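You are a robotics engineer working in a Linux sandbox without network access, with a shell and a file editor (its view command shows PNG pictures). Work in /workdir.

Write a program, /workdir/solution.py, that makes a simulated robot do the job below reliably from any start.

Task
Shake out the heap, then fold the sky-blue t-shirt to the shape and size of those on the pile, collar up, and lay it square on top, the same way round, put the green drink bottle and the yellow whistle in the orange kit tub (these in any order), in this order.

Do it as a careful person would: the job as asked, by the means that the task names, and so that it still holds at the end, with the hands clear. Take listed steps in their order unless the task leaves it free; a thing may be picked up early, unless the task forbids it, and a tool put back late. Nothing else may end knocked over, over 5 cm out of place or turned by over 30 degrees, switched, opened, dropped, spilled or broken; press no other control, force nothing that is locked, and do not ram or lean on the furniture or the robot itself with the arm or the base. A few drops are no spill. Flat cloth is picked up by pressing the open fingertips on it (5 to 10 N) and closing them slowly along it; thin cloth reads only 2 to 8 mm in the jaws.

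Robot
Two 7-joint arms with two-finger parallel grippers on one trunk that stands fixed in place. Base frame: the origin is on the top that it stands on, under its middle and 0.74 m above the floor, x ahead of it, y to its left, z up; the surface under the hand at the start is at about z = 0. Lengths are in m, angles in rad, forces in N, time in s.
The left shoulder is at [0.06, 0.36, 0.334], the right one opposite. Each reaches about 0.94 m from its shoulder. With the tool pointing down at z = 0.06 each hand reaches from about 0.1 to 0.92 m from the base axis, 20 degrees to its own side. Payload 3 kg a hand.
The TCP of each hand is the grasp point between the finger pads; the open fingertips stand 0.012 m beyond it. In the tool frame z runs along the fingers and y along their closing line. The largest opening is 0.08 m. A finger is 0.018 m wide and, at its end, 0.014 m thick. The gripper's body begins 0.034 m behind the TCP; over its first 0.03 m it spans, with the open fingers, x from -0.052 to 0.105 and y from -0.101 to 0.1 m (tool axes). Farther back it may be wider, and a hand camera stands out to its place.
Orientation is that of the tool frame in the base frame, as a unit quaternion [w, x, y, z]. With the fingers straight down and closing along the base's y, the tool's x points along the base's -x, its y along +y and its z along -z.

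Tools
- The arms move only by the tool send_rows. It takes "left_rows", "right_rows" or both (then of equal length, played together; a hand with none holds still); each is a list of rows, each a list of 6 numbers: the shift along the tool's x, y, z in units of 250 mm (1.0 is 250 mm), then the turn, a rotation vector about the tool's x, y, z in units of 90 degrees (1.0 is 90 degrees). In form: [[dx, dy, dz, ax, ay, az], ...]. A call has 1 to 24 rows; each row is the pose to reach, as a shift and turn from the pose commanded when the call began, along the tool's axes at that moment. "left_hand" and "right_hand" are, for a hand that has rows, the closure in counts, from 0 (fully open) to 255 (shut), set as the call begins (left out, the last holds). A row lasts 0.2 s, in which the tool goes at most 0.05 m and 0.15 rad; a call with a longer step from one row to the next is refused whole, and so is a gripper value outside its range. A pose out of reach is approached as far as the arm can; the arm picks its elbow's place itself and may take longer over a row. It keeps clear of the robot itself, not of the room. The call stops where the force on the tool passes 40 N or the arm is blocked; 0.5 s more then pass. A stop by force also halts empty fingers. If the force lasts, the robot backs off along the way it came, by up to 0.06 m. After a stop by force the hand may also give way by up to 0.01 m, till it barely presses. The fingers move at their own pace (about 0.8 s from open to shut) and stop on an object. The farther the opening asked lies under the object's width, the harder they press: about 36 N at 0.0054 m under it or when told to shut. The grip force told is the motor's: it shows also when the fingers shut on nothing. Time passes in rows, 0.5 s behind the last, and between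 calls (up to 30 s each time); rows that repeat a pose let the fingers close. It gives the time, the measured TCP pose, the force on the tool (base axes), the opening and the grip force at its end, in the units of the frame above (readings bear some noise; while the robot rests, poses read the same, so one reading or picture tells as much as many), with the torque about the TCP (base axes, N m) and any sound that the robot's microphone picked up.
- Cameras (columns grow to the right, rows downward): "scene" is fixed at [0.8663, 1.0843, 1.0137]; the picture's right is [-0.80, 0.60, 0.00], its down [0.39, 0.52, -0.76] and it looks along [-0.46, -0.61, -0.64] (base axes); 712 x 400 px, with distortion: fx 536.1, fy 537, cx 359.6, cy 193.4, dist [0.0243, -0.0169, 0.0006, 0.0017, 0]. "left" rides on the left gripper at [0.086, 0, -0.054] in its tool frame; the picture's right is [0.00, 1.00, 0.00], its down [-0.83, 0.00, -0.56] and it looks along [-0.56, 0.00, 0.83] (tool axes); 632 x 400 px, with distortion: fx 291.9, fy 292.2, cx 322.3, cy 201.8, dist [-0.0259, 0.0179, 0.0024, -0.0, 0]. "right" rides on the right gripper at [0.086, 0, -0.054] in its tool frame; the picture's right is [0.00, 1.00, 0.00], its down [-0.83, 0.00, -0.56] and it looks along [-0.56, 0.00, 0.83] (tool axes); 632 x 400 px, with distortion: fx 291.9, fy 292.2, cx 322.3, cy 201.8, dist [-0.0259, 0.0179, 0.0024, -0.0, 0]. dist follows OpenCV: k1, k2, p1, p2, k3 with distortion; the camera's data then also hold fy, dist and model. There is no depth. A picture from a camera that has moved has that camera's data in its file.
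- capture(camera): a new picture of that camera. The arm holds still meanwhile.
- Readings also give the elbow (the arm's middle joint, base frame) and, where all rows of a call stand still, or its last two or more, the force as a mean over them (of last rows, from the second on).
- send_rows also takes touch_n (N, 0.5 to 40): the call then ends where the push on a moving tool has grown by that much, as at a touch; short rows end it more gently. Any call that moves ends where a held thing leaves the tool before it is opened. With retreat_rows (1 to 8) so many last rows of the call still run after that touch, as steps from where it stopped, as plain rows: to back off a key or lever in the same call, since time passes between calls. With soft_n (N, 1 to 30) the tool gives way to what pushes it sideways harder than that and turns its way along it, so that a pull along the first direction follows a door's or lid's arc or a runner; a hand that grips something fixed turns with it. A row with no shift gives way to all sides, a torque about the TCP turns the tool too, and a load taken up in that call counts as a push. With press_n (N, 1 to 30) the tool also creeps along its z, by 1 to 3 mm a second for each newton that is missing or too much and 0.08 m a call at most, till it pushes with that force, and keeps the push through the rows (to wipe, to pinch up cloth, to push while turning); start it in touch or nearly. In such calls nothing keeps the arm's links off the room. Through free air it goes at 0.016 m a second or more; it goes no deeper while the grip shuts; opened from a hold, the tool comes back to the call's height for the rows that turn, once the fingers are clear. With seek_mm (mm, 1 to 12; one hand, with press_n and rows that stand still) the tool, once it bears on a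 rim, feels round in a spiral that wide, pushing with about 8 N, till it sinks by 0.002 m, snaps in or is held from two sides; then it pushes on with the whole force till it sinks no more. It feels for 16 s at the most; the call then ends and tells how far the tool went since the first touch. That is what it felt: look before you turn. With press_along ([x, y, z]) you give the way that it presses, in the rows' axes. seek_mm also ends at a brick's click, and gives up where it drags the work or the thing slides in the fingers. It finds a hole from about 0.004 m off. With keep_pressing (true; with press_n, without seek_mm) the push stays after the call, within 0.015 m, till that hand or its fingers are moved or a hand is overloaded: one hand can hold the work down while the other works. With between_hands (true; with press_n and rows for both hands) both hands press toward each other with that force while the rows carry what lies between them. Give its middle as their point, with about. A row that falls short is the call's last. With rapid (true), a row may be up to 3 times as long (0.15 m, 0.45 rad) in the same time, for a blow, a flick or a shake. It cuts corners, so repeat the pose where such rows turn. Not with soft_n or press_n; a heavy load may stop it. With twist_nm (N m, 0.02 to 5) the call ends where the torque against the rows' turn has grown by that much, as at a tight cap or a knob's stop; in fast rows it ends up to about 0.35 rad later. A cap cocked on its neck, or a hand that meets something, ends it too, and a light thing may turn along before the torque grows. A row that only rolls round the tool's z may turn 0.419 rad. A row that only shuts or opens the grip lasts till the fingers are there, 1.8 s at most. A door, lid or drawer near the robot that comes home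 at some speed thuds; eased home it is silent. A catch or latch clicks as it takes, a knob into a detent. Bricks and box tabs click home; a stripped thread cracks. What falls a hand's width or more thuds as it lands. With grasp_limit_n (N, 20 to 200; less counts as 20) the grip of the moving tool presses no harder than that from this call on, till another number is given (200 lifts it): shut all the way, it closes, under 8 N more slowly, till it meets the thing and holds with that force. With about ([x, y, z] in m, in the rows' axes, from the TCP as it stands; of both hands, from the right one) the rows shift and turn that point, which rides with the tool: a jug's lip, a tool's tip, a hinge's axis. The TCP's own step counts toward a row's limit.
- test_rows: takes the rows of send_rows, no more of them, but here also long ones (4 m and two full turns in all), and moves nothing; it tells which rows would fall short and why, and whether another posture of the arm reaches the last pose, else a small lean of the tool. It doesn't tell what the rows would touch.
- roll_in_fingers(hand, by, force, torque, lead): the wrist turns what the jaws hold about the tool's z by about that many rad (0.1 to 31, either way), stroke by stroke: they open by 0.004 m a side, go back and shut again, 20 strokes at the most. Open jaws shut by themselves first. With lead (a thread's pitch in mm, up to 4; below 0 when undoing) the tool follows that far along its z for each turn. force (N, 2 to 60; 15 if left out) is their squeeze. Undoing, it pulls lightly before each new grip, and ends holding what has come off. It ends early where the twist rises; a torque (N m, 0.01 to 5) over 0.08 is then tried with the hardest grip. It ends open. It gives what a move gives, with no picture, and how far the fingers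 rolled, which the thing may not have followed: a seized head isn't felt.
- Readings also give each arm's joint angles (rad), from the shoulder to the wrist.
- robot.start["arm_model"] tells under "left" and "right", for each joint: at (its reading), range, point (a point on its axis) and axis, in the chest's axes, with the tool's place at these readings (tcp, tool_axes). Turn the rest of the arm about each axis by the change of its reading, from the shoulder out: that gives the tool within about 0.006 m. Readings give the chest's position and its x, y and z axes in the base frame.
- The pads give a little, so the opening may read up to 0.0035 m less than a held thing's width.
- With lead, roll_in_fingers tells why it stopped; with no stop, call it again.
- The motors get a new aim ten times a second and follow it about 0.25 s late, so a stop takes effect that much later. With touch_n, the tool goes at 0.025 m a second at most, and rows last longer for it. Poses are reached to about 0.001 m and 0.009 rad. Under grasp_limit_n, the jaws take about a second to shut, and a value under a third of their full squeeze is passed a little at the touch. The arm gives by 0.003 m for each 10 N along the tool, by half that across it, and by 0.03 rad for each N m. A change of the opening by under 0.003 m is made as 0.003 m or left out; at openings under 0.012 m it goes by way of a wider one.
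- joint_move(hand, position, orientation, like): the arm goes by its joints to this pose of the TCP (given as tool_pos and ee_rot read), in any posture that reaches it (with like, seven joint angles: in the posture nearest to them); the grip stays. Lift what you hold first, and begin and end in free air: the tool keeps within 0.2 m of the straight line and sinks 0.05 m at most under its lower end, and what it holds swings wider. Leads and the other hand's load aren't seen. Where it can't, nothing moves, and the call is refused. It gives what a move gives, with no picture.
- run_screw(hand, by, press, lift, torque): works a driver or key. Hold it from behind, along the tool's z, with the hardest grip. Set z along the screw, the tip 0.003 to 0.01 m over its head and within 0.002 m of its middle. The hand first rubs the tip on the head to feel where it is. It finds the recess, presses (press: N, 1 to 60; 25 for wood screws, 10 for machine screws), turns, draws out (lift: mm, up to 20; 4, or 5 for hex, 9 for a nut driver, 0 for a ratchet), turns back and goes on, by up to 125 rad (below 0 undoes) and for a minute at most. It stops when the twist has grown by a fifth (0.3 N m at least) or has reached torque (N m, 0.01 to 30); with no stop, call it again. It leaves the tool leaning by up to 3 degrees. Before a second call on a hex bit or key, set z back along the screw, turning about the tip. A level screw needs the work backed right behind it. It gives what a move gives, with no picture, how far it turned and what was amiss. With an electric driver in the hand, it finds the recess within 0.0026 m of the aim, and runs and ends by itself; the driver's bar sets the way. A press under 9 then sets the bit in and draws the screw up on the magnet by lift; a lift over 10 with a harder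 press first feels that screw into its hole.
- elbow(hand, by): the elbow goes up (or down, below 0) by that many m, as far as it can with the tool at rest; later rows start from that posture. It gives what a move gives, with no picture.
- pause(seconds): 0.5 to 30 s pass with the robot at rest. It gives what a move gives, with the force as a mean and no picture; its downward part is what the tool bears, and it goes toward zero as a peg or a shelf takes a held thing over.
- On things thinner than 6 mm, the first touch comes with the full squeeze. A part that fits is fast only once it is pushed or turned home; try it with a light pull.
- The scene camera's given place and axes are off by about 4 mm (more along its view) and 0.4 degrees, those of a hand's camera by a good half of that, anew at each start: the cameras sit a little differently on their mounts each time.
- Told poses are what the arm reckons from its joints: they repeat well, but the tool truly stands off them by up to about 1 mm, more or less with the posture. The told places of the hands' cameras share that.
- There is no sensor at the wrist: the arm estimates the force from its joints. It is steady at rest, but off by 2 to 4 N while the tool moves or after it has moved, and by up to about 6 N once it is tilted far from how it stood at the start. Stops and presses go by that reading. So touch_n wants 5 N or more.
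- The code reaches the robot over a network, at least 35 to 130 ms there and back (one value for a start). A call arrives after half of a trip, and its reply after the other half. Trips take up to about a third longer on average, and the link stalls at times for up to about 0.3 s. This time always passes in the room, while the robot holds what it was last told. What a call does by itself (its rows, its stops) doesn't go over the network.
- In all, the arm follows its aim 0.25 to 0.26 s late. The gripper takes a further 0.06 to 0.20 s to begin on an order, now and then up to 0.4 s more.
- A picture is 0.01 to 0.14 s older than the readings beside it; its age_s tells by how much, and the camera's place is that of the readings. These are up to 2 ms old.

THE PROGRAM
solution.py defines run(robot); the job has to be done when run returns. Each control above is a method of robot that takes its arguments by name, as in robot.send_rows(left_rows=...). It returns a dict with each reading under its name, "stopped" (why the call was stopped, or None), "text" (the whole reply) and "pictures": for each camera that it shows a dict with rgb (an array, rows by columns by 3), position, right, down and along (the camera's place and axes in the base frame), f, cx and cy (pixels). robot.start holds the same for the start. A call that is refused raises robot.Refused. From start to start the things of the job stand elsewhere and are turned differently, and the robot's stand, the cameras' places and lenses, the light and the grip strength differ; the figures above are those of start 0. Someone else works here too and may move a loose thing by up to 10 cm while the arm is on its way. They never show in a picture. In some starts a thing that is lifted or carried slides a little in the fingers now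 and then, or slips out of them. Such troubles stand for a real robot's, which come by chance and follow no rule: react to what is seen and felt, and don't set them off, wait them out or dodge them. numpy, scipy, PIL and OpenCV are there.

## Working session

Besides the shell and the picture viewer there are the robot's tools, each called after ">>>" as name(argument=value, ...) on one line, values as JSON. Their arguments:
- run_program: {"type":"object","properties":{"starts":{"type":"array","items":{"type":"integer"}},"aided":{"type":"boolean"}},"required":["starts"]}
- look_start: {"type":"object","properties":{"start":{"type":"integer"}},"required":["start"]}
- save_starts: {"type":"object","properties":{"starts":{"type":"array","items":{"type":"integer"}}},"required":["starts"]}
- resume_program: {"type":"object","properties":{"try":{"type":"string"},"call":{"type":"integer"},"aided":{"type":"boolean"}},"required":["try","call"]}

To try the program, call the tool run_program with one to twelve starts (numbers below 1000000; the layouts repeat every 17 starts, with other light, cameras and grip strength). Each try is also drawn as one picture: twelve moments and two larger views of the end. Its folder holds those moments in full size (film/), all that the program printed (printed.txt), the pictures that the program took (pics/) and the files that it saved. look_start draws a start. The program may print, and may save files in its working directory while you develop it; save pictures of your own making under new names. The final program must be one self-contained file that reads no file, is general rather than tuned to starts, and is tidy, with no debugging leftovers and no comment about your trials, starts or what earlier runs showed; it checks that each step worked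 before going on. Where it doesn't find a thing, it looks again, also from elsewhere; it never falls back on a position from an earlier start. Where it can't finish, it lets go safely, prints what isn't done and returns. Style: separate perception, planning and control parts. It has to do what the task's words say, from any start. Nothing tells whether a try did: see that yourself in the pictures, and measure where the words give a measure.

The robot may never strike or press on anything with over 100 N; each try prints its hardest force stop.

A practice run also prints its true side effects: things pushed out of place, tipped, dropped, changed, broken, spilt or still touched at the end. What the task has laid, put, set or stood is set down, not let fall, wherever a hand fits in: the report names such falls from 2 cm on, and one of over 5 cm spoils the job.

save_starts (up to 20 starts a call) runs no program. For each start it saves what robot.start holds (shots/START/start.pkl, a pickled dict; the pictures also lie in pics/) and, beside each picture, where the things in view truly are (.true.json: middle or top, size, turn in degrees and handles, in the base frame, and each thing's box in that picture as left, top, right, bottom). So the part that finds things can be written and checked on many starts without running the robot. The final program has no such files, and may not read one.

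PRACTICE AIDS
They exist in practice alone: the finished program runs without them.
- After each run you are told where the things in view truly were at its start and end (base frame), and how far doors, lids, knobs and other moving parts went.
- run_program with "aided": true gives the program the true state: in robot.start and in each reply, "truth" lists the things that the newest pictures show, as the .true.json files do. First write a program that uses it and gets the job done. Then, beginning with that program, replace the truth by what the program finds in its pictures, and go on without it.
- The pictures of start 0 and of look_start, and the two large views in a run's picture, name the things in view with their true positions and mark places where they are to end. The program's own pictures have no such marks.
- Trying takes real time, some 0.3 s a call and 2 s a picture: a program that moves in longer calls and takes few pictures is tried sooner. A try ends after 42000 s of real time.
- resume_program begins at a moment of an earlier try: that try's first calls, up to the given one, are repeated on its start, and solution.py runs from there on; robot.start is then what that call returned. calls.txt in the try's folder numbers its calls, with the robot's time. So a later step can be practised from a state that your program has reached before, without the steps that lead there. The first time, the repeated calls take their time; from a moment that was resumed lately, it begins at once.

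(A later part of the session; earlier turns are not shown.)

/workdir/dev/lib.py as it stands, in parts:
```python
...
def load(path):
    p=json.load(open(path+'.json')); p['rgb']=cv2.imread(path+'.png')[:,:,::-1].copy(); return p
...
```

View /workdir/viz/a.png

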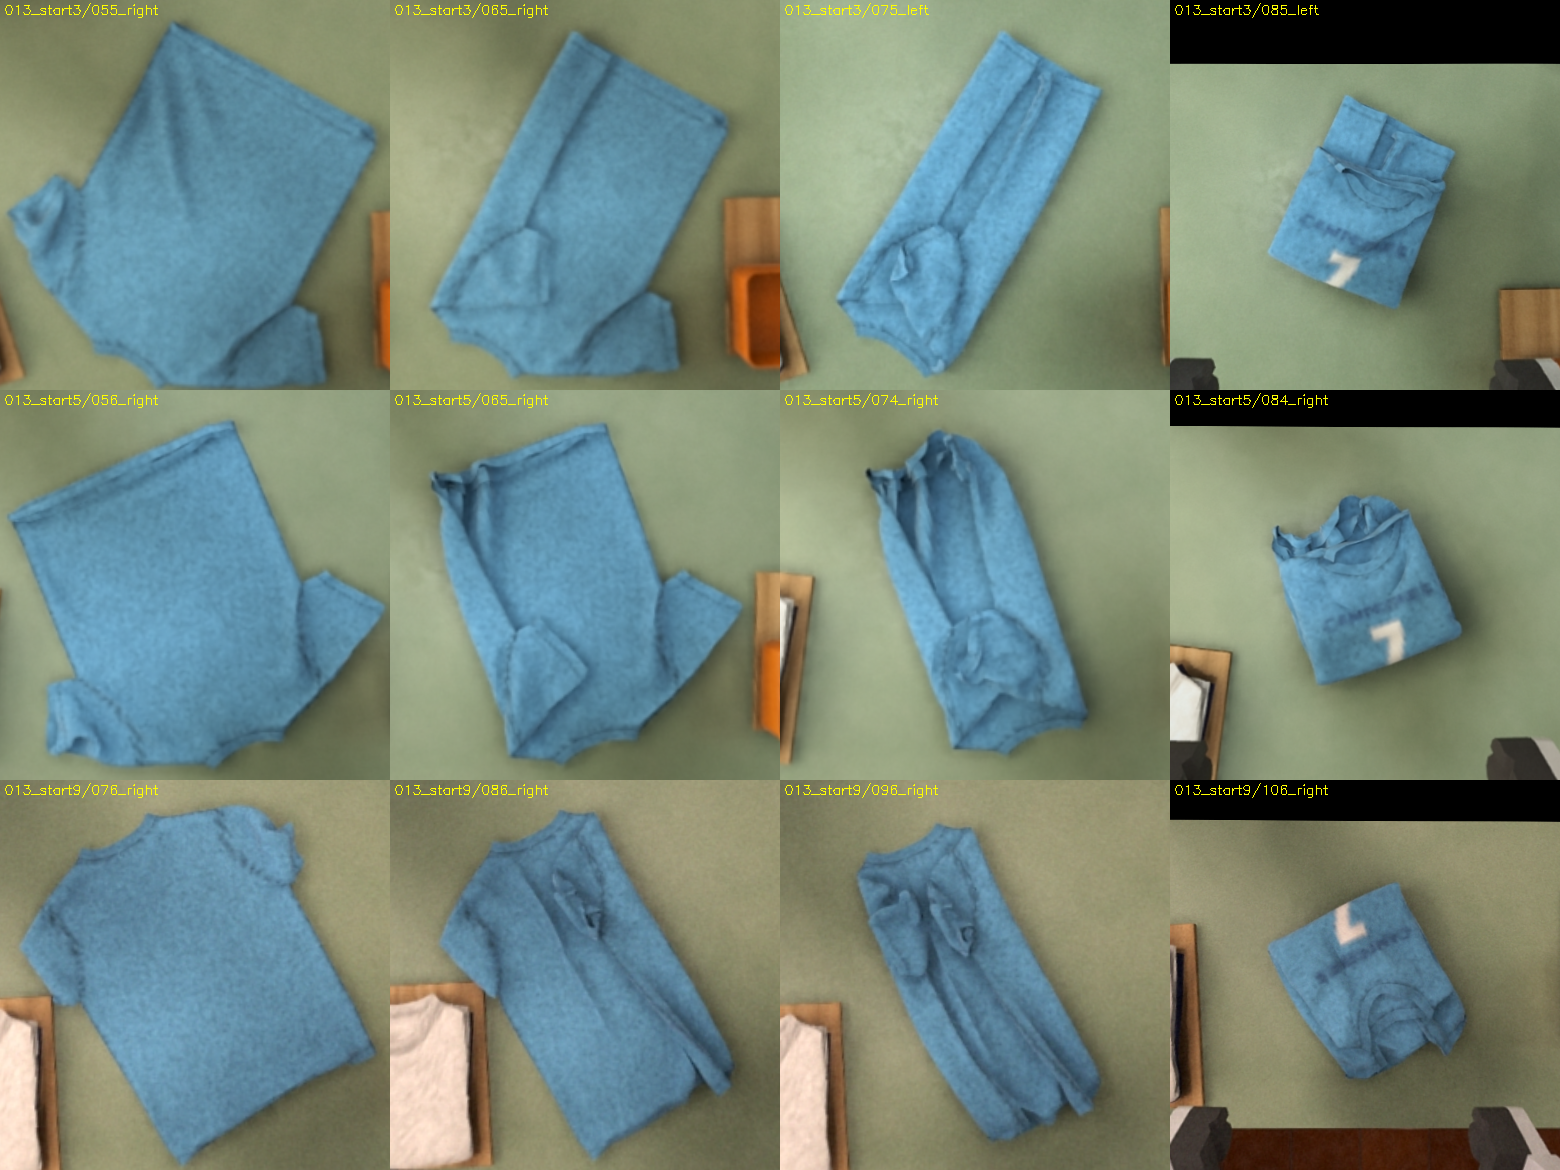

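```bash
cd /workdir; for k in 3 2; do echo == $k; awk '/fit_folded_side/{n++} n>=2' runs/013_start$k/log.txt | sed -n 1,24p | cut -c1-215; done; echo; echo == 6; grep -n -A26 "side_points" runs/013_start6/log.txt | cut -c1-215 | grep -v "h0 "; echo == 11;  awk '/fit_folded_side/{n++} n>=2' runs/013_start11/log.txt | sed -n 1,30p | cut -c1-215| grep -v "h0 "
```

```text
== 3
  >> fit_folded_side Frame(origin=array([0.228, 0.072]), angle=np.float64(-0.5034585325605422))
  >> bounding_box Box(frame=Frame(origin=array([ 0.415, -0.026]), angle=np.float64(-0.5327310458760439)), size=array([0.18 , 0.445]))
[59] pinch/hover/travel t=117.3 real=2135 L=[ 0.627 -0.063  0.13 ] F=[0 0 1] g=0.034 q=0.4 0.7 0.3 R=[ 0.542 -0.191  0.13 ] F=[-1  0 -1] g=0.0344 q=0.7 0.2 -0.3
[60] <genexpr>/_pinch_both/g/pinch t=119.9 real=2184 L=[ 0.627 -0.063  0.018] F=[-1 -2  3] g=0.034 q=0.2 1.0 0.5 R=[ 0.542 -0.191  0.018] F=[-2  0  4] g=0.0344 q=0.5 0.5 -0.1
         h0 [0.224, 0.067, 0.006] h1 [0.244, 0.069, 0.02] s2 [0.51, -0.111, 0.026] s3 [0.538, -0.055, 0.012] n [0.608, -0.126, 0.002] open 0.52 top 0.028
[61] _pinch_both/g/pinch/squeeze t=121.4 real=2235 L=[ 0.613 -0.055  0.018] F=[ 0 -1  3] g=0.003 q=0.2 1.0 0.5 R=[ 0.528 -0.183  0.018] F=[ 1 -1  2] g=0.0019 q=0.5 0.5 -0.1
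         h0 [0.229, 0.063, 0.006] h1 [0.249, 0.066, 0.02] s2 [0.512, -0.112, 0.028] s3 [0.541, -0.056, 0.012] n [0.597, -0.117, 0.003] open 0.49 top 0.029
  >> pinch True
[62] fold/_turn_over t=124.8 real=2357 L=[0.323 0.116 0.026] F=[ 0 -2  4] g=0.003 q=-0.0 0.4 0.6 R=[ 0.261 -0.024  0.026] F=[-1  0  1] g=0.0019 q=0.8 0.4 0.4
         h0 [0.214, 0.063, 0.014] h1 [0.239, 0.074, 0.02] s2 [0.382, 0.011, 0.005] s3 [0.369, 0.053, 0.015] n [0.313, 0.054, 0.021] open 0.27 top 0.042
[63] fold/_turn_over/comb_off t=127.1 real=2435 L=[0.283 0.14  0.046] F=[0 0 2] g=0.0181 q=-0.3 0.3 0.8 R=[0.219 0.001 0.044] F=[ 0 -1 -1] g=0.0178 q=1.2 0.3 0.2
         h0 [0.191, 0.076, 0.013] h1 [0.214, 0.086, 0.02] s2 [0.363, 0.028, 0.005] s3 [0.347, 0.069, 0.016] n [0.282, 0.07, 0.03] open 0.27 top 0.049
[64] look/travel t=132.9 real=2483 L=[0.354 0.027 0.338] F=[0 0 0] g=0.0799 q=-1.6 0.2 2.4 R=[ 0.36  -0.432  0.5  ] F=[0 0 0] g=0.0795 q=1.1 -1.2 -0.6
[65] capture left shirt/look/picture
  >> bounding_box Box(frame=Frame(origin=array([0.304, 0.051]), angle=np.float64(-0.43638285952618183)), size=array([0.185, 0.237]))
[66] pinch/hover/travel/_unwind t=133.8 real=2488 L=[0.354 0.027 0.338] F=[ 0  0 -1] g=0.0799 q=-1.6 0.2 2.4
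[67] g/pinch/hover/travel/_unwind t=138.3 real=2505 L=[0.36  0.429 0.5  ] F=[-1  0  0] g=0.0799 q=-0.2 -0.8 -0.0 joint_move
[68] pinch/hover/travel t=140.5 real=2512 L=[0.36  0.431 0.5  ] F=[0 1 0] g=0.04 q=-0.2 -0.8 0.0 R=[ 0.369 -0.056  0.129] F=[-2  0  0] g=0.0396 q=2.4 -0.7 -1.7
[69] stack/_carry/g/pinch t=142.6 real=2570 R=[ 0.37  -0.056  0.02 ] F=[-2 -2 11] g=0.0396 q=2.7 -0.9 -2.1
         h0 [0.191, 0.075, 0.014] h1 [0.214, 0.086, 0.02] s2 [0.363, 0.028, 0.005] s3 [0.348, 0.067, 0.018] n [0.283, 0.068, 0.03] open 0.27 top 0.05
[70] _carry/g/pinch/squeeze t=144.2 real=2633 R=[ 0.354 -0.047  0.02 ] F=[ 4 -3 12] g=0.0063 q=2.6 -1.0 -2.1
         h0 [0.19, 0.075, 0.014] h1 [0.214, 0.087, 0.02] s2 [0.361, 0.027, 0.005] s3 [0.348, 0.068, 0.017] n [0.281, 0.069, 0.031] open 0.27 top 0.049
  >> pinch True
[71] stack/_carry t=149.7 real=2822 R=[ 0.383 -0.325  0.335] F=[-2  0  0] g=0.0063 q=1.4 -1.5 -0.9
== 2
  >> fit_folded_side Frame(origin=array([ 0.442, -0.195]), angle=np.float64(2.0959554866261616))
  >> bounding_box Box(frame=Frame(origin=array([ 0.337, -0.004]), angle=np.float64(2.1086364462415634)), size=array([0.195, 0.44 ]))
[60] pinch/hover/travel t=119.7 real=2140 L=[0.309 0.206 0.13 ] F=[-2  0  1] g=0.0339 q=0.4 -0.3 0.1 R=[0.167 0.116 0.13 ] F=[0 2 2] g=0.0341 q=0.6 0.2 0.7
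[61] <genexpr>/_pinch_both/g/pinch t=121.8 real=2180 L=[0.31  0.206 0.017] F=[1 0 3] g=0.0339 q=0.4 0.3 0.2 R=[0.168 0.116 0.018] F=[-1  0  1] g=0.0341 q=0.9 0.5 0.4
         h0 [0.461, -0.168, 0.017] h1 [0.412, -0.205, 0.017] s2 [0.301, 0.079, 0.025] s3 [0.256, 0.065, 0.009] n [0.225, 0.173, 0.002] open 0.55 top 0.044
[62] <genexpr>/_pinch_both/g/pinch t=122.6 real=2204 L=[0.309 0.205 0.017] F=[2 1 5] g=0.0339 q=0.4 0.3 0.2 R=[0.168 0.116 0.018] F=[0 0 2] g=0.0341 q=0.9 0.5 0.4
[63] _pinch_both/g/pinch/squeeze t=124.2 real=2250 L=[0.318 0.192 0.017] F=[-2  0  6] g=0.0029 q=0.4 0.3 0.2 R=[0.176 0.101 0.017] F=[0 4 5] g=0.0022 q=0.9 0.5 0.3
         h0 [0.461, -0.168, 0.017] h1 [0.412, -0.205, 0.016] s2 [0.304, 0.081, 0.025] s3 [0.255, 0.065, 0.009] n [0.229, 0.16, 0.007] open 0.53 top 0.046
  >> pinch True
[64] fold/_turn_over t=128.2 real=2385 L=[ 0.486 -0.089  0.026] F=[-1 -1  1] g=0.0029 q=0.7 0.7 0.1 R=[ 0.343 -0.176  0.026] F=[0 3 4] g=0.0022 q=-0.2 0.4 0.5
         h0 [0.464, -0.173, 0.017] h1 [0.408, -0.213, 0.014] s2 [0.302, -0.096, 0.019] s3 [0.349, -0.09, 0.019] n [0.402, -0.132, 0.028] open 0.3 top 0.041
[65] fold/_turn_over/comb_off t=129.9 real=2448 L=[ 0.51  -0.13   0.045] F=[0 0 0] g=0.0178 q=0.7 0.8 0.1 R=[ 0.367 -0.218  0.047] F=[0 1 2] g=0.0183 q=-0.2 0.3 0.4
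         h0 [0.463, -0.174, 0.017] h1 [0.41, -0.214, 0.015] s2 [0.302, -0.095, 0.019] s3 [0.348, -0.089, 0.019] n [0.41, -0.155, 0.009] open 0.3 top 0.042
[66] look/travel t=133.1 real=2465 L=[ 0.509 -0.131  0.189] F=[ 1 -1 -2] g=0.0796 q=0.7 0.5 0.1 R=[ 0.367 -0.218  0.152] F=[0 0 3] g=0.0799 q=1.7 0.4 -1.5
      ['right hand out of reach, approached as far as the arm can: row 2 (row 2: joint 6, 7 at its end (1 is at the shoulder); short by 0.038 m and 0.0 rad)']
[67] look/travel t=135.8 real=2475 L=[0.36  0.429 0.5  ] F=[ 0 -1  1] g=0.0796 q=0.0 -0.8 -0.2
[68] look/travel t=136.6 real=2479 R=[ 0.367 -0.219  0.154] F=[0 1 4] g=0.0799 q=1.7 0.4 -1.5
      ['right hand out of reach, approached as far as the arm can: row 1 (row 1: joint 6, 7 at its end (1 is at the shoulder); short by 0.035 m and 0.017 rad)']
[69] look/travel/_unwind t=137.5 real=2483 L=[0.36  0.429 0.501] F=[ 0 -1  1] g=0.0796 q=0.0 -0.8 -0.2
[70] look/travel/_unwind t=138.7 real=2487 L=[0.36 0.43 0.5 ] F=[ 0 -2  1] g=0.0796 q=-0.2 -0.8 -0.0 joint_move
[71] look/travel/_unwind t=139.6 real=2490 R=[ 0.367 -0.22   0.156] F=[0 0 2] g=0.0799 q=1.7 0.4 -1.5
      ['right hand out of reach, approached as far as the arm can: row 1 (row 1: joint 6, 7 at its end (1 is at the shoulder); short by 0.094 m and 0.0 rad)']
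[72] look/travel/_unwind t=144.4 real=2505 R=[ 0.36 -0.43  0.5 ] F=[0 2 4] g=0.0799 q=-0.2 -0.8 0.0 joint_move
[73] look/travel t=145.8 real=2509 L=[0.36  0.43  0.499] F=[ 0 -2  1] g=0.0796 q=-0.2 -0.8 -0.0

== 6
87:  >> side_points [array([ 0.645, -0.108]), array([0.516, 0.182])]
88-[58] pinch/hover/travel t=100.3 real=1435 L=[0.504 0.174 0.129] F=[1 0 0] g=0.0343 q=-0.1 0.2 0.5 R=[ 0.636 -0.118  0.13 ] F=[-1 -2  0] g=0.034 q=-0.2 0.6 0.6
89-[59] <genexpr>/_pinch_both/g/pinch t=102.5 real=1464 L=[0.506 0.174 0.021] F=[-3 -1 14] g=0.0343 q=0.1 0.5 0.2 R=[ 0.636 -0.118  0.015] F=[0 0 6] g=0.034 q=-0.1 0.8 0.5
91-[60] <genexpr>/_pinch_both/g/pinch t=103.7 real=1491 L=[0.505 0.175 0.022] F=[-1 -1  6] g=0.0343 q=0.1 0.5 0.2 R=[ 0.636 -0.118  0.015] F=[0 0 6] g=0.034 q=-0.1 0.8 0.5
92-[61] <genexpr>/_pinch_both/g/pinch t=104.4 real=1509 L=[0.504 0.174 0.023] F=[-1  0  4] g=0.0343 q=0.1 0.5 0.2 R=[ 0.636 -0.118  0.015] F=[0 0 6] g=0.034 q=-0.1 0.8 0.5
93-[62] _pinch_both/g/pinch/squeeze t=106.0 real=1558 L=[0.492 0.164 0.023] F=[1 1 5] g=0.0003 q=0.1 0.5 0.2 R=[ 0.623 -0.128  0.015] F=[1 0 4] g=0.0025 q=-0.1 0.8 0.5
95-  >> pinch False
96-[63] <genexpr>/_pinch_both/let_go/squeeze t=112.3 real=1700 L=[0.491 0.164 0.023] F=[0 0 5] g=0.0403 q=0.1 0.5 0.2 R=[ 0.623 -0.128  0.014] F=[2 0 4] g=0.0395 q=-0.1 0.8 0.5
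98-[64] _turn_over/<genexpr>/_pinch_both/let_go t=113.2 real=1725 L=[0.489 0.164 0.07 ] F=[ 0 -2  0] g=0.0403 q=0.0 0.3 0.4 R=[ 0.622 -0.128  0.062] F=[1 0 1] g=0.0395 q=-0.1 0.7 0.5
100-[65] pinch/hover/travel t=115.1 real=1732 L=[0.503 0.174 0.129] F=[-1  0 -1] g=0.0343 q=-0.1 0.2 0.5 R=[ 0.635 -0.118  0.13 ] F=[-2 -1  2] g=0.0335 q=-0.2 0.6 0.6
101-[66] <genexpr>/_pinch_both/g/pinch t=117.3 real=1765 L=[0.506 0.173 0.021] F=[-2 -3 18] g=0.0343 q=0.1 0.5 0.2 R=[ 0.636 -0.118  0.014] F=[-1  0  5] g=0.0338 q=-0.1 0.8 0.5
103-[67] <genexpr>/_pinch_both/g/pinch t=118.4 real=1793 L=[0.505 0.174 0.023] F=[ 2 -1  7] g=0.0343 q=0.1 0.5 0.2 R=[ 0.636 -0.118  0.014] F=[-1  0  5] g=0.0338 q=-0.1 0.8 0.5
104-[68] <genexpr>/_pinch_both/g/pinch t=119.2 real=1811 L=[0.505 0.174 0.023] F=[0 0 5] g=0.0343 q=0.1 0.5 0.3 R=[ 0.636 -0.118  0.014] F=[-2  0  5] g=0.0338 q=-0.1 0.8 0.5
105-[69] _pinch_both/g/pinch/squeeze t=120.7 real=1851 L=[0.491 0.163 0.022] F=[2 0 3] g=0.0018 q=0.1 0.5 0.2 R=[ 0.623 -0.127  0.014] F=[-2  2  4] g=0.0 q=-0.1 0.8 0.5
107-  >> pinch False
108-[70] <genexpr>/_pinch_both/let_go/squeeze t=122.1 real=1883 L=[0.491 0.164 0.023] F=[ 0 -1  2] g=0.0398 q=0.1 0.5 0.3 R=[ 0.623 -0.127  0.014] F=[-1  2  4] g=0.0398 q=-0.1 0.8 0.5
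110-[71] _turn_over/<genexpr>/_pinch_both/let_go t=123.0 real=1904 L=[0.49  0.164 0.071] F=[ 0  0 -1] g=0.0398 q=0.0 0.3 0.4 R=[ 0.622 -0.128  0.063] F=[-1 -1  1] g=0.04 q=-0.1 0.7 0.5
112-TROUBLE an edge does not come into the fingers
113-[72] set_down/let_go/squeeze t=124.0 real=1908 L=[0.49  0.164 0.071] F=[ 0 -1 -1] g=0.0398 q=0.0 0.3 0.4 R=[ 0.622 -0.128  0.062] F=[-1 -1  1] g=0.04 q=-0.1 0.7 0.5
== 11
  >> fit_folded_side Frame(origin=array([ 0.464, -0.188]), angle=np.float64(2.0920097162547613))
  >> bounding_box Box(frame=Frame(origin=array([ 0.355, -0.002]), angle=np.float64(2.0861600877387563)), size=array([0.179, 0.436]))
[69] pinch/hover/travel t=140.6 real=2542 L=[0.329 0.2   0.13 ] F=[0 0 2] g=0.0341 q=0.4 -0.2 0.1 R=[0.186 0.138 0.132] F=[0 1 0] g=0.0343 q=-0.8 -0.4 2.2
[70] <genexpr>/_pinch_both/g/pinch t=142.9 real=2582 L=[0.329 0.2   0.017] F=[ 1 -1  4] g=0.0341 q=0.4 0.3 0.2 R=[0.186 0.139 0.019] F=[-1  1  1] g=0.0343 q=-1.1 -0.6 2.6
[71] <genexpr>/_pinch_both/g/pinch t=143.7 real=2599 L=[0.329 0.2   0.017] F=[0 0 6] g=0.0341 q=0.4 0.3 0.2 R=[0.185 0.139 0.019] F=[-1  1  1] g=0.0343 q=-1.1 -0.6 2.6
[72] _pinch_both/g/pinch/squeeze t=145.3 real=2648 L=[0.338 0.186 0.017] F=[-1  2  8] g=0.0029 q=0.4 0.3 0.2 R=[0.194 0.124 0.019] F=[-1  1  0] g=0.0 q=-1.2 -0.6 2.6
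  >> pinch False
[73] <genexpr>/_pinch_both/let_go/squeeze t=147.7 real=2717 L=[0.339 0.185 0.017] F=[-1  2  5] g=0.0398 q=0.4 0.3 0.2 R=[0.194 0.124 0.019] F=[-1  1  0] g=0.0401 q=-1.2 -0.6 2.6
[74] _turn_over/<genexpr>/_pinch_both/let_go t=148.8 real=2743 L=[0.337 0.186 0.065] F=[0 2 2] g=0.0398 q=0.4 0.1 0.1 R=[0.194 0.124 0.069] F=[0 1 0] g=0.0401 q=-1.0 -0.5 2.4
[75] pinch/hover/travel/_unwind t=150.1 real=2751 R=[0.195 0.123 0.179] F=[ 0  0 -1] g=0.0401 q=-0.5 -0.3 1.9
      ['right hand out of reach, approached as far as the arm can: row 2 (row 2: the arm would meet the other arm; short by 0.073 m and 0.0 rad)']
[76] g/pinch/hover/travel/_unwind t=154.0 real=2763 R=[ 0.36 -0.43  0.5 ] F=[-1  1  1] g=0.0401 q=-0.2 -0.8 -0.0 joint_move
[77] pinch/hover/travel t=157.2 real=2775 L=[0.33  0.201 0.13 ] F=[1 0 2] g=0.0338 q=0.4 -0.2 0.1 R=[0.192 0.139 0.129] F=[ 0  0 -1] g=0.0341 q=-0.6 -0.5 2.1
[78] <genexpr>/_pinch_both/g/pinch t=159.5 real=2816 L=[0.33  0.2   0.017] F=[-1  0  6] g=0.0338 q=0.4 0.3 0.2 R=[0.191 0.139 0.018] F=[0 0 3] g=0.0341 q=-1.1 -0.7 2.6
[79] <genexpr>/_pinch_both/g/pinch t=160.3 real=2840 L=[0.33  0.2   0.017] F=[0 1 7] g=0.0338 q=0.4 0.3 0.2 R=[0.191 0.139 0.018] F=[0 1 4] g=0.0341 q=-1.1 -0.7 2.6
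[80] _pinch_both/g/pinch/squeeze t=161.9 real=2883 L=[0.338 0.185 0.017] F=[0 2 8] g=0.0 q=0.5 0.3 0.1 R=[0.199 0.125 0.018] F=[0 1 4] g=0.0 q=-1.1 -0.7 2.6
  >> pinch False
[81] <genexpr>/_pinch_both/let_go/squeeze t=164.3 real=2952 L=[0.338 0.186 0.017] F=[0 2 6] g=0.0396 q=0.5 0.3 0.2 R=[0.199 0.124 0.017] F=[0 3 4] g=0.0398 q=-1.1 -0.7 2.6
[82] _turn_over/<genexpr>/_pinch_both/let_go t=165.5 real=2988 L=[0.338 0.185 0.065] F=[1 0 2] g=0.0401 q=0.5 0.1 0.1 R=[0.199 0.124 0.066] F=[0 1 0] g=0.0401 q=-0.9 -0.6 2.4
TROUBLE an edge does not come into the fingers
[83] set_down/let_go/squeeze t=166.5 real=2991 L=[0.338 0.185 0.065] F=[1 0 2] g=0.0401 q=0.5 0.1 0.1 R=[0.199 0.124 0.066] F=[0 1 0] g=0.0401 q=-0.9 -0.6 2.4
[84] set_down/let_go t=167.6 real=2995 L=[0.337 0.185 0.116] F=[2 0 2] g=0.0401 q=0.5 -0.1 0.0 R=[0.199 0.124 0.116] F=[0 0 0] g=0.0401 q=-0.7 -0.5 2.2
```

```bash
cd /workdir; for k in 0 4 10 5 9; do echo == $k; grep -E "fit_flat|plan_folding|comb_off" -A1 runs/013_start$k/log.txt | grep -vE "^--|look/travel|hover" | cut -c1-200 | head -14; done; echo == 1; grep -E "^\[(5[89]|6[0-3])\]" -A1 runs/013_start1/log.txt | cut -c1-220; echo == 15; tail -42 runs/013_start15/log.txt | cut -c1-200 | head -30
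```

```text
== 0
  >> fit_flat_shirt None
  >> plan_folding_site Frame(origin=array([ 0.31, -0.02]), angle=np.float64(0.39269908169872414))
[75] spread/_lay_by_hem/comb_off t=137.6 real=2382 L=[0.24  0.109 0.039] F=[-1  0  1] g=0.0179 q=1.1 0.2 -0.0 R=[ 0.351 -0.164  0.04 ] F=[ 1  0 -1] g=0.0176 q=0.4 0.2 0.1
      ['stops so far: 1, the hardest at 49 N']
  >> fit_flat_shirt None
  >> plan_folding_site Frame(origin=array([0.64, 0.18]), angle=np.float64(-2.356194490192345))
[83] spread/_lay_by_hem/comb_off t=156.9 real=2752 L=[0.552 0.295 0.038] F=[-2 -2  1] g=0.0183 q=0.2 0.4 -0.1 R=[0.754 0.088 0.039] F=[ 1 -2  1] g=0.0183 q=0.4 1.3 0.4
      ['stops so far: 1, the hardest at 49 N']
  >> fit_flat_shirt Frame(origin=array([0.659, 0.195]), angle=np.float64(-2.349352590153691))
  >> plan_folding_site Frame(origin=array([0.64, 0.18]), angle=np.float64(-2.356194490192345))
[91] spread/_lay_by_hem/comb_off t=179.0 real=3120 L=[0.551 0.293 0.039] F=[-2  0  0] g=0.0181 q=0.1 0.4 0.1 R=[0.754 0.088 0.038] F=[ 1 -2 -1] g=0.0178 q=0.4 1.2 0.3
      ['stops so far: 1, the hardest at 49 N']
  >> fit_flat_shirt Frame(origin=array([0.665, 0.198]), angle=np.float64(-2.3590092025926275))
  >> plan_folding_site Frame(origin=array([0.64, 0.18]), angle=np.float64(-2.356194490192345))
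== 4
  >> fit_flat_shirt None
  >> plan_folding_site Frame(origin=array([ 0.54, -0.24]), angle=np.float64(2.2252947962927703))
[49] spread/_lay_by_hem/comb_off t=95.6 real=2035 L=[ 0.665 -0.165  0.039] F=[0 0 0] g=0.0177 q=0.9 1.2 -0.4 R=[ 0.438 -0.344  0.04 ] F=[1 0 0] g=0.018 q=-0.1 0.3 0.1
         h0 [0.67, -0.146, 0.002] h1 [0.439, -0.348, 0.002] s2 [0.199, -0.103, 0.012] s3 [0.52, 0.13, 0.004] n [0.293, 0.066, 0.002] open 0.93 top 0.028
  >> fit_flat_shirt None
  >> plan_folding_site Frame(origin=array([ 0.54, -0.24]), angle=np.float64(2.2252947962927703))
[57] spread/_lay_by_hem/comb_off t=116.3 real=2425 L=[ 0.664 -0.165  0.039] F=[0 0 0] g=0.0177 q=0.9 1.2 -0.4 R=[ 0.439 -0.344  0.04 ] F=[-1  0  0] g=0.0183 q=-2.1 -0.4 2.3
         h0 [0.677, -0.158, 0.002] h1 [0.425, -0.338, 0.001] s2 [0.218, -0.102, 0.008] s3 [0.512, 0.06, 0.006] n [0.314, 0.063, 0.002] open 0.9 top 0.026
  >> fit_flat_shirt None
  >> plan_folding_site Frame(origin=array([ 0.54, -0.24]), angle=np.float64(2.2252947962927703))
[67] spread/_lay_by_hem/comb_off t=143.7 real=2907 L=[ 0.667 -0.163  0.039] F=[ 0 -1  0] g=0.018 q=0.9 1.2 -0.4 R=[ 0.434 -0.341  0.039] F=[-2  0 -1] g=0.018 q=-0.7 0.3 0.6
         h0 [0.672, -0.144, 0.002] h1 [0.414, -0.321, 0.002] s2 [0.217, -0.113, 0.008] s3 [0.477, 0.057, 0.006] n [0.3, 0.053, 0.002] open 0.88 top 0.024
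  >> fit_flat_shirt None
  >> plan_folding_site Frame(origin=array([ 0.54, -0.24]), angle=np.float64(2.2252947962927703))
== 10
  >> fit_flat_shirt None
  >> plan_folding_site Frame(origin=array([ 0.47, -0.28]), angle=np.float64(2.0943951023931957))
[50] spread/_lay_by_hem/comb_off t=96.0 real=2010 L=[ 0.601 -0.221  0.038] F=[-1 -3 -1] g=0.0178 q=0.8 1.2 -0.0 R=[ 0.355 -0.369  0.039] F=[ 1 -2 -2] g=0.0185 q=-0.5 0.2 0.2
         h0 [0.614, -0.219, 0.002] h1 [0.338, -0.358, 0.002] s2 [0.147, -0.106, 0.001] s3 [0.498, 0.085, 0.018] n [0.258, 0.059, 0.002] open 0.94 top 0.031
  >> fit_flat_shirt Frame(origin=array([ 0.477, -0.3  ]), angle=np.float64(2.1018228793228158))
  >> plan_folding_site Frame(origin=array([ 0.47, -0.28]), angle=np.float64(2.0943951023931957))
[58] spread/_lay_by_hem/comb_off t=124.0 real=2466 L=[ 0.601 -0.221  0.039] F=[ 0 -1  0] g=0.0182 q=0.8 1.2 -0.1 R=[ 0.354 -0.37   0.04 ] F=[ 1  1 -1] g=0.0182 q=-0.6 0.2 0.3
         h0 [0.62, -0.219, 0.002] h1 [0.352, -0.383, 0.002] s2 [0.18, -0.106, 0.009] s3 [0.497, 0.076, 0.016] n [0.255, 0.042, 0.002] open 0.93 top 0.027
  >> fit_flat_shirt Frame(origin=array([ 0.487, -0.309]), angle=np.float64(2.137451023686741))
  >> plan_folding_site Frame(origin=array([ 0.47, -0.28]), angle=np.float64(2.0943951023931957))
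[66] spread/_lay_by_hem/comb_off t=151.6 real=2922 L=[ 0.603 -0.221  0.038] F=[ 2 -2 -1] g=0.0182 q=0.9 1.2 -0.1 R=[ 0.355 -0.369  0.04 ] F=[ 2 -1 -1] g=0.0182 q=-0.5 0.2 0.2
         h0 [0.616, -0.225, 0.002] h1 [0.35, -0.386, 0.002] s2 [0.186, -0.102, 0.009] s3 [0.495, 0.049, 0.013] n [0.268, 0.045, 0.002] open 0.91 top 0.031
  >> fit_flat_shirt None
  >> plan_folding_site Frame(origin=array([ 0.47, -0.28]), angle=np.float64(2.0943951023931957))
== 5
  >> plan_folding_site Frame(origin=array([ 0.27, -0.09]), angle=np.float64(0.39269908169872414))
[41] spread/_lay_by_hem/comb_off t=72.8 real=1833 L=[0.212 0.045 0.041] F=[ 1 -1  0] g=0.0178 q=0.3 0.3 0.6 R=[ 0.322 -0.229  0.039] F=[0 0 0] g=0.0175 q=0.6 0.2 0.0
         h0 [0.352, -0.226, 0.017] h1 [0.237, 0.068, 0.014] s2 [0.476, 0.26, 0.004] s3 [0.645, -0.167, 0.014] n [0.651, 0.08, 0.002] open 0.95 top 0.025
  >> fit_flat_shirt Frame(origin=array([ 0.263, -0.092]), angle=np.float64(0.39622656081270957))
  >> side_points [array([ 0.354, -0.23 ]), array([ 0.643, -0.187])]
[48] fold/_turn_over/comb_off t=90.2 real=2092 L=[0.531 0.079 0.041] F=[ 0 -1 -1] g=0.0178 q=-0.1 0.7 0.6 R=[ 0.297 -0.106  0.041] F=[ 0 -2 -1] g=0.0175 q=1.0 0.2 -0.1
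         h0 [0.293, -0.101, 0.038] h1 [0.242, 0.087, 0.014] s2 [0.475, 0.26, 0.003] s3 [0.558, 0.052, 0.006] n [0.649, 0.073, 0.003] open 0.72 top 0.038
[55] fold/_turn_over/comb_off t=104.3 real=2397 L=[ 0.558 -0.054  0.041] F=[2 0 1] g=0.0182 q=0.2 0.8 0.6 R=[ 0.278 -0.057  0.04 ] F=[-1  0  0] g=0.0182 q=1.0 0.3 -0.0
         h0 [0.307, -0.166, 0.027] h1 [0.266, -0.066, 0.038] s2 [0.572, -0.042, 0.024] s3 [0.559, 0.033, 0.006] n [0.65, 0.057, 0.002] open 0.5 top 0.038
[63] fold/_turn_over/comb_off t=119.8 real=2727 L=[ 0.243 -0.021  0.047] F=[ 1 -1  1] g=0.0182 q=1.0 0.3 0.0 R=[ 0.316 -0.173  0.045] F=[-1  0  0] g=0.0178 q=0.4 0.2 0.3
         h0 [0.278, -0.177, 0.023] h1 [0.251, -0.07, 0.039] s2 [0.402, -0.068, 0.005] s3 [0.351, -0.041, 0.014] n [0.293, -0.06, 0.038] open 0.27 top 0.043
[71] stack/_carry/comb_off t=139.1 real=3301 R=[ 0.658 -0.376  0.096] F=[-1 -1  0] g=0.0182 q=-0.3 0.5 0.3
         h0 [0.441, -0.437, 0.055] h1 [0.472, -0.315, 0.054] s2 [0.635, -0.388, 0.064] s3 [0.607, -0.34, 0.067] n [0.517, -0.338, 0.083] open 0.26 top 0.112
== 9
  >> fit_flat_shirt None
  >> plan_folding_site Frame(origin=array([0.62, 0.07]), angle=np.float64(-2.617993877991495))
[54] spread/_lay_by_hem/comb_off t=96.2 real=1893 L=[0.561 0.204 0.04 ] F=[ 0  0 -1] g=0.0175 q=-1.8 -0.8 2.2 R=[ 0.706 -0.046  0.039] F=[-1  0  0] g=0.0179 q=2.9 -1.4 -2.0
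         h0 [0.542, 0.207, 0.002] h1 [0.691, -0.061, 0.002] s2 [0.391, -0.226, 0.001] s3 [0.253, 0.083, 0.013] n [0.255, -0.144, 0.003] open 0.91 top 0.033
  >> fit_flat_shirt Frame(origin=array([0.617, 0.066]), angle=np.float64(-2.623390297189541))
  >> side_points [array([0.529, 0.191]), array([0.25 , 0.087])]
[66] fold/_turn_over/comb_off t=121.6 real=2220 L=[0.6   0.069 0.041] F=[ 0  1 -2] g=0.0175 q=0.5 0.7 -0.0 R=[ 0.369 -0.121  0.041] F=[-1 -1 -1] g=0.018 q=0.1 0.3 0.5
         h0 [0.602, 0.1, 0.023] h1 [0.703, -0.087, 0.002] s2 [0.398, -0.243, 0.002] s3 [0.37, -0.119, 0.022] n [0.268, -0.172, 0.003] open 0.68 top 0.04
[74] fold/_turn_over/comb_off t=136.9 real=2501 L=[0.627 0.015 0.041] F=[ 0  1 -1] g=0.0175 q=0.4 0.8 0.1 R=[ 0.337 -0.127  0.04 ] F=[-1  0  1] g=0.0173 q=0.2 0.3 0.4
         h0 [0.603, 0.101, 0.033] h1 [0.628, 0.018, 0.042] s2 [0.349, -0.186, 0.023] s3 [0.357, -0.09, 0.028] n [0.255, -0.146, 0.003] open 0.5 top 0.05
[82] fold/_turn_over/comb_off t=153.1 real=2835 L=[0.573 0.096 0.045] F=[ 0  1 -1] g=0.018 q=-0.1 0.7 0.5 R=[ 0.637 -0.05   0.043] F=[-2 -1  0] g=0.0184 q=0.5 0.8 -0.1
         h0 [0.638, 0.103, 0.033] h1 [0.66, 0.02, 0.016] s2 [0.507, -0.081, 0.011] s3 [0.497, 0.009, 0.015] n [0.591, 0.024, 0.028] open 0.3 top 0.06
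== 1
[58] capture left shirt/look/picture
  >> fit_folded_side Frame(origin=array([0.512, 0.218]), angle=np.float64(-2.170646492224273))
--
[59] pinch/hover/travel t=116.8 real=2334 L=[ 0.213 -0.069  0.13 ] F=[ 2 -1  1] g=0.0334 q=-0.4 -0.5 1.9 R=[ 0.336 -0.163  0.13 ] F=[0 0 3] g=0.0338 q=1.6 -0.3 -1.2
[60] <genexpr>/_pinch_both/g/pinch t=119.2 real=2376 L=[ 0.212 -0.069  0.018] F=[ 0 -2  4] g=0.0335 q=-1.0 -0.7 2.5 R=[ 0.337 -0.163  0.017] F=[0 1 5] g=0.0339 q=2.8 -0.5 -2.5
         h0 [0.486, 0.233, 0.019] h1 [0.55, 0.182, 0.027] s2 [0.326, -0.048, 0.035] s3 [0.335, -0.053, 0.012] n [0.261, -0.126, 0.002] open 0.51 top 0.045
[61] <genexpr>/_pinch_both/g/pinch t=120.0 real=2397 L=[ 0.212 -0.069  0.018] F=[-1 -2  6] g=0.0335 q=-1.0 -0.7 2.5 R=[ 0.337 -0.163  0.017] F=[0 1 7] g=0.0337 q=2.8 -0.5 -2.5
[62] _pinch_both/g/pinch/squeeze t=121.6 real=2448 L=[ 0.223 -0.056  0.017] F=[ 0 -4  6] g=0.0016 q=-1.0 -0.6 2.5 R=[ 0.347 -0.151  0.017] F=[-1  1 10] g=0.0036 q=2.7 -0.5 -2.4
         h0 [0.486, 0.232, 0.02] h1 [0.552, 0.178, 0.027] s2 [0.327, -0.049, 0.036] s3 [0.336, -0.054, 0.011] n [0.268, -0.123, 0.005] open 0.51 top 0.045
--
[63] fold/_turn_over t=123.3 real=2501 L=[ 0.254 -0.014  0.075] F=[ 1 -1  0] g=0.0 q=-1.1 -0.4 2.4 R=[ 0.378 -0.108  0.074] F=[-2  0  4] g=0.0035 q=2.5 -0.5 -2.0 STOP=stopped in row 3 (left hand): the held thing left the
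         h0 [0.486, 0.232, 0.019] h1 [0.553, 0.177, 0.027] s2 [0.333, -0.041, 0.037] s3 [0.342, -0.05, 0.014] n [0.307, -0.112, 0.026] open 0.47 top 0.071
== 15
[158] survey/travel t=299.5 real=4311 L=[0.346 0.41  0.536] F=[ 1 -1 -1] g=0.0799 q=-0.2 -0.5 0.1 R=[ 0.346 -0.25   0.536] F=[ 1 -1 -2] g=0.0799 q=-0.1 -0.5 0.3
[159] capture left g/item/survey/picture
[160] capture right g/item/survey/picture
[161] look/travel t=301.1 real=4317 L=[0.36 0.43 0.5 ] F=[ 0 -1  0] g=0.0799 q=-0.2 -0.8 -0.0 R=[ 0.268 -0.157  0.319] F=[0 1 1] g=0.0799 q=0.0 -0.2 0.4
[162] capture right item/look/picture
[163] survey/travel t=303.2 real=4324 L=[0.426 0.309 0.536] F=[ 0 -2 -1] g=0.0799 q=-0.2 -0.3 0.2 R=[ 0.426 -0.35   0.536] F=[0 1 0] g=0.0799 q=-0.2 -0.3 0.2
[164] capture left g/item/survey/picture
[165] capture right g/item/survey/picture
[166] survey/travel t=304.8 real=4330 L=[0.386 0.36  0.536] F=[ 0 -2 -2] g=0.0799 q=-0.2 -0.4 0.1 R=[ 0.386 -0.299  0.536] F=[0 0 0] g=0.0799 q=-0.2 -0.4 0.2
[167] capture left g/item/survey/picture
[168] capture right g/item/survey/picture
[169] survey/travel t=306.6 real=4337 L=[0.345 0.41  0.536] F=[ 0  0 -2] g=0.0799 q=-0.2 -0.5 0.1 R=[ 0.346 -0.249  0.536] F=[1 0 0] g=0.0799 q=-0.1 -0.5 0.3
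[170] capture left g/item/survey/picture
[171] capture right g/item/survey/picture
[172] look/travel t=308.2 real=4343 L=[0.36  0.43  0.501] F=[-1  1 -2] g=0.0799 q=-0.2 -0.8 0.0 R=[ 0.268 -0.156  0.319] F=[1 0 2] g=0.0799 q=-0.0 -0.2 0.5
[173] capture right item/look/picture
[174] survey/travel t=310.3 real=4350 L=[0.426 0.31  0.536] F=[ 0 -1 -2] g=0.0799 q=-0.2 -0.3 0.2 R=[ 0.426 -0.35   0.536] F=[0 0 1] g=0.0799 q=-0.2 -0.3 0.2
[175] capture left g/item/survey/picture
[176] capture right g/item/survey/picture
Traceback (most recent call last):
  File "/workdir/dev/spy.py", line 36, in run
    try: f(Spy(robot)); msg='ok'
         ~^^^^^^^^^^^^
  File "solution.py", line 21, in run
    kit.pack()
    ~~~~~~~~^^
  File "/workdir/dev/main.py", line 1472, in pack
    self._put_in_tub(BOTTLE, self._put_in_tub(WHISTLE, None))
    ~~~~~~~~~~~~~~~~^^^^^^^^^^^^^^^^^^^^^^^^^^^^^^^^^^^^^^^^^
  File "/workdir/dev/main.py", line 1477, in _put_in_tub
```

```bash
cd /workdir; python3 - <<'EOF'
import pickle,numpy as np
from scipy.spatial.transform import Rotation as R
np.set_printoptions(precision=4,suppress=True)
def ax(r,h):
    w,x,y,z=r[h+'_ee_rot']; return R.from_quat([x,y,z,w]).as_matrix()
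for k in (11,1,2,7,3,5,9,15):
    C=pickle.load(open(f'runs/013_start{k}/calls.pkl','rb'))
    for i,(n,kw,r) in enumerate(C):
        if n=='send_rows' and kw.get('left_hand',kw.get('right_hand'))==255 and i>20:
            p=C[i-1][2]
            print(k,i,' | '.join('%s z=%.4f Fz=%4.1f→%4.1f tilt(x,y)=%s gap=%.4f'%(h[0],p[h+'_tool_pos'][2],p[h+'_force'][2],r[h+'_force'][2],ax(p,h)[2,:2].round(2),r[h+'_finger_gap']) for h in ('left','right') if h+'_rows' in kw and r[h+'_finger_gap']<0.02))
EOF
```

```text
11 27 r z=0.0165 Fz= 4.5→ 4.9 tilt(x,y)=[0.   0.01] gap=0.0053
11 36 l z=0.0140 Fz=10.1→ 9.4 tilt(x,y)=[ 0.   -0.01] gap=0.0055 | r z=0.0152 Fz= 2.7→ 1.6 tilt(x,y)=[-0. -0.] gap=0.0041
11 46 l z=0.0144 Fz= 7.1→ 6.8 tilt(x,y)=[ 0. -0.] gap=0.0041 | r z=0.0148 Fz= 4.7→ 5.5 tilt(x,y)=[0.01 0.  ] gap=0.0038
11 54 l z=0.0154 Fz= 8.4→ 9.3 tilt(x,y)=[-0. -0.] gap=0.0036 | r z=0.0148 Fz= 6.6→ 4.8 tilt(x,y)=[0.01 0.01] gap=0.0038
11 62 l z=0.0162 Fz= 8.4→ 8.6 tilt(x,y)=[ 0. -0.] gap=0.0041 | r z=0.0148 Fz= 7.8→ 8.7 tilt(x,y)=[-0.01  0.  ] gap=0.0036
11 72 l z=0.0169 Fz= 6.2→ 7.8 tilt(x,y)=[-0.19  0.  ] gap=0.0029 | r z=0.0189 Fz= 0.6→-0.2 tilt(x,y)=[-0.2  0. ] gap=0.0000
11 80 l z=0.0173 Fz= 6.6→ 8.4 tilt(x,y)=[-0.2   0.01] gap=0.0000 | r z=0.0175 Fz= 4.0→ 3.5 tilt(x,y)=[-0.2 -0. ] gap=0.0000
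11 101 
11 120 
1 29 l z=0.0190 Fz= 1.3→ 2.5 tilt(x,y)=[-0. -0.] gap=0.0061 | r z=0.0143 Fz= 7.4→ 5.7 tilt(x,y)=[ 0.   -0.01] gap=0.0052
1 39 l z=0.0146 Fz= 3.5→ 2.0 tilt(x,y)=[ 0. -0.] gap=0.0032 | r z=0.0145 Fz= 4.6→ 6.9 tilt(x,y)=[ 0.01 -0.  ] gap=0.0027
1 47 l z=0.0151 Fz= 4.5→ 5.6 tilt(x,y)=[-0.  0.] gap=0.0038 | r z=0.0150 Fz=15.0→12.4 tilt(x,y)=[-0.   -0.01] gap=0.0049
1 54 l z=0.0145 Fz= 5.1→ 4.9 tilt(x,y)=[-0.   -0.01] gap=0.0031 | r z=0.0155 Fz= 7.7→ 5.9 tilt(x,y)=[ 0. -0.] gap=0.0049
1 62 l z=0.0175 Fz= 5.5→ 5.7 tilt(x,y)=[-0.19  0.01] gap=0.0016 | r z=0.0171 Fz= 7.2→ 9.9 tilt(x,y)=[-0.19  0.  ] gap=0.0036
1 86 
1 105 
2 27 l z=0.0171 Fz= 6.7→ 5.1 tilt(x,y)=[-0. -0.] gap=0.0053 | r z=0.0147 Fz= 3.0→ 3.1 tilt(x,y)=[ 0. -0.] gap=0.0051
2 38 l z=0.0150 Fz= 4.3→ 5.3 tilt(x,y)=[ 0. -0.] gap=0.0029 | r z=0.0143 Fz= 6.2→ 3.7 tilt(x,y)=[0.   0.01] gap=0.0024
2 47 l z=0.0201 Fz= 7.6→ 7.3 tilt(x,y)=[-0.    0.01] gap=0.0029 | r z=0.0145 Fz= 5.5→ 6.7 tilt(x,y)=[0.   0.01] gap=0.0042
2 55 l z=0.0165 Fz= 7.5→ 7.5 tilt(x,y)=[ 0.   -0.01] gap=0.0044 | r z=0.0150 Fz= 3.7→ 4.8 tilt(x,y)=[0. 0.] gap=0.0022
2 63 l z=0.0169 Fz= 4.7→ 6.4 tilt(x,y)=[-0.19  0.  ] gap=0.0029 | r z=0.0175 Fz= 2.3→ 5.0 tilt(x,y)=[-0.19 -0.  ] gap=0.0022
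2 78 r z=0.0190 Fz= 3.6→ 4.7 tilt(x,y)=[-0.  0.] gap=0.0033
2 99 
2 118 
7 26 l z=0.0159 Fz=10.1→10.6 tilt(x,y)=[-0. -0.] gap=0.0065 | r z=0.0155 Fz= 3.4→ 2.6 tilt(x,y)=[-0. -0.] gap=0.0049
7 37 l z=0.0148 Fz= 3.2→ 4.7 tilt(x,y)=[ 0. -0.] gap=0.0036 | r z=0.0153 Fz= 3.7→ 4.1 tilt(x,y)=[ 0. -0.] gap=0.0039
7 45 l z=0.0156 Fz= 4.9→ 6.1 tilt(x,y)=[-0.  0.] gap=0.0030 | r z=0.0156 Fz= 3.3→ 3.1 tilt(x,y)=[ 0. -0.] gap=0.0047
7 53 l z=0.0158 Fz= 9.9→ 7.5 tilt(x,y)=[0.   0.01] gap=0.0038 | r z=0.0153 Fz= 2.9→ 4.9 tilt(x,y)=[ 0. -0.] gap=0.0023
7 60 l z=0.0182 Fz= 0.0→ 2.8 tilt(x,y)=[-0.19 -0.  ] gap=0.0020 | r z=0.0182 Fz= 4.8→ 2.1 tilt(x,y)=[-0.2  0. ] gap=0.0032
7 68 r z=0.0221 Fz= 4.2→ 4.3 tilt(x,y)=[ 0. -0.] gap=0.0038
7 90 
7 111 
3 27 l z=0.0147 Fz= 4.3→ 5.4 tilt(x,y)=[-0.   -0.01] gap=0.0048 | r z=0.0171 Fz= 8.5→ 5.9 tilt(x,y)=[ 0.   -0.01] gap=0.0048
3 38 l z=0.0147 Fz= 5.9→ 4.1 tilt(x,y)=[-0. -0.] gap=0.0059 | r z=0.0150 Fz= 6.4→ 4.6 tilt(x,y)=[ 0. -0.] gap=0.0041
3 47 l z=0.0149 Fz= 3.8→ 3.0 tilt(x,y)=[0. 0.] gap=0.0026 | r z=0.0159 Fz= 5.5→ 6.0 tilt(x,y)=[ 0. -0.] gap=0.0030
3 54 l z=0.0148 Fz= 6.5→ 4.8 tilt(x,y)=[-0. -0.] gap=0.0037 | r z=0.0157 Fz= 4.9→ 4.4 tilt(x,y)=[ 0. -0.] gap=0.0022
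3 61 l z=0.0185 Fz= 2.9→ 2.8 tilt(x,y)=[-0.2  0. ] gap=0.0030 | r z=0.0183 Fz= 4.4→ 2.2 tilt(x,y)=[-0.19 -0.  ] gap=0.0019
3 70 r z=0.0200 Fz=10.9→12.2 tilt(x,y)=[0. 0.] gap=0.0063
3 92 
3 111 
5 27 l z=0.0149 Fz= 2.3→ 2.3 tilt(x,y)=[-0.  0.] gap=0.0050 | r z=0.0167 Fz= 7.2→ 6.8 tilt(x,y)=[ 0.   -0.01] gap=0.0043
5 38 l z=0.0145 Fz= 5.4→ 5.4 tilt(x,y)=[ 0. -0.] gap=0.0026 | r z=0.0149 Fz= 7.1→ 6.6 tilt(x,y)=[0. 0.] gap=0.0046
5 46 l z=0.0151 Fz= 1.5→ 2.6 tilt(x,y)=[-0.02 -0.03] gap=0.0017 | r z=0.0155 Fz=20.2→ 9.1 tilt(x,y)=[ 0. -0.] gap=0.0026
5 53 l z=0.0145 Fz= 3.4→ 4.1 tilt(x,y)=[0. 0.] gap=0.0023 | r z=0.0153 Fz=11.9→10.4 tilt(x,y)=[ 0.   -0.01] gap=0.0033
5 61 l z=0.0170 Fz= 4.7→ 4.1 tilt(x,y)=[-0.2 -0. ] gap=0.0023 | r z=0.0161 Fz= 6.5→ 5.3 tilt(x,y)=[-0.19  0.01] gap=0.0053
5 68 r z=0.0198 Fz=10.0→11.7 tilt(x,y)=[0.01 0.01] gap=0.0092
5 88 
5 107 
9 31 r z=0.0166 Fz=10.1→10.5 tilt(x,y)=[-0.01  0.01] gap=0.0048
9 41 l z=0.0185 Fz= 9.8→ 9.5 tilt(x,y)=[-0.   -0.01] gap=0.0037 | r z=0.0148 Fz= 1.2→ 1.2 tilt(x,y)=[-0.  0.] gap=0.0041
9 51 l z=0.0151 Fz= 5.2→ 3.7 tilt(x,y)=[0. 0.] gap=0.0027 | r z=0.0145 Fz= 3.6→ 2.5 tilt(x,y)=[0. 0.] gap=0.0029
9 64 l z=0.0162 Fz= 5.8→ 3.4 tilt(x,y)=[0.   0.01] gap=0.0044 | r z=0.0159 Fz= 9.0→ 8.4 tilt(x,y)=[-0. -0.] gap=0.0053
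9 72 l z=0.0156 Fz= 3.6→ 4.5 tilt(x,y)=[ 0. -0.] gap=0.0026 | r z=0.0158 Fz= 9.9→10.4 tilt(x,y)=[0.   0.01] gap=0.0024
9 80 l z=0.0168 Fz= 8.6→ 7.6 tilt(x,y)=[-0.2   0.01] gap=0.0032 | r z=0.0149 Fz= 2.5→ 2.6 tilt(x,y)=[-0.2  0. ] gap=0.0014
9 88 r z=0.0175 Fz= 9.3→ 6.5 tilt(x,y)=[0.   0.01] gap=0.0043
9 111 
9 130 
9 147 
15 26 l z=0.0143 Fz= 4.0→ 4.0 tilt(x,y)=[-0.    0.01] gap=0.0050
15 36 l z=0.0145 Fz= 8.7→24.8 tilt(x,y)=[-0. -0.] gap=0.0043 | r z=0.0162 Fz= 1.8→-0.2 tilt(x,y)=[-0.  0.] gap=0.0065
15 46 l z=0.0157 Fz= 5.5→ 5.6 tilt(x,y)=[-0. -0.] gap=0.0043 | r z=0.0146 Fz= 3.2→ 5.4 tilt(x,y)=[0. 0.] gap=0.0043
15 59 l z=0.0146 Fz= 2.2→ 2.4 tilt(x,y)=[-0.  0.] gap=0.0065 | r z=0.0167 Fz=10.2→ 9.7 tilt(x,y)=[-0.   -0.01] gap=0.0050
15 67 l z=0.0147 Fz= 3.6→ 3.6 tilt(x,y)=[ 0. -0.] gap=0.0032 | r z=0.0147 Fz= 1.7→ 3.2 tilt(x,y)=[-0. -0.] gap=0.0029
15 75 l z=0.0146 Fz= 2.1→ 3.1 tilt(x,y)=[0. 0.] gap=0.0032 | r z=0.0149 Fz= 5.3→ 6.9 tilt(x,y)=[-0.01  0.  ] gap=0.0054
15 85 l z=0.0148 Fz= 2.6→ 0.5 tilt(x,y)=[0. 0.] gap=0.0040 | r z=0.0169 Fz= 7.3→ 5.8 tilt(x,y)=[0. 0.] gap=0.0036
15 93 l z=0.0174 Fz= 4.0→ 3.4 tilt(x,y)=[-0.2  0. ] gap=0.0058 | r z=0.0173 Fz= 4.5→ 5.4 tilt(x,y)=[-0.2  0. ] gap=0.0050
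15 100 l z=0.0189 Fz= 1.5→ 2.3 tilt(x,y)=[0. 0.] gap=0.0050
15 126 
15 149 
```

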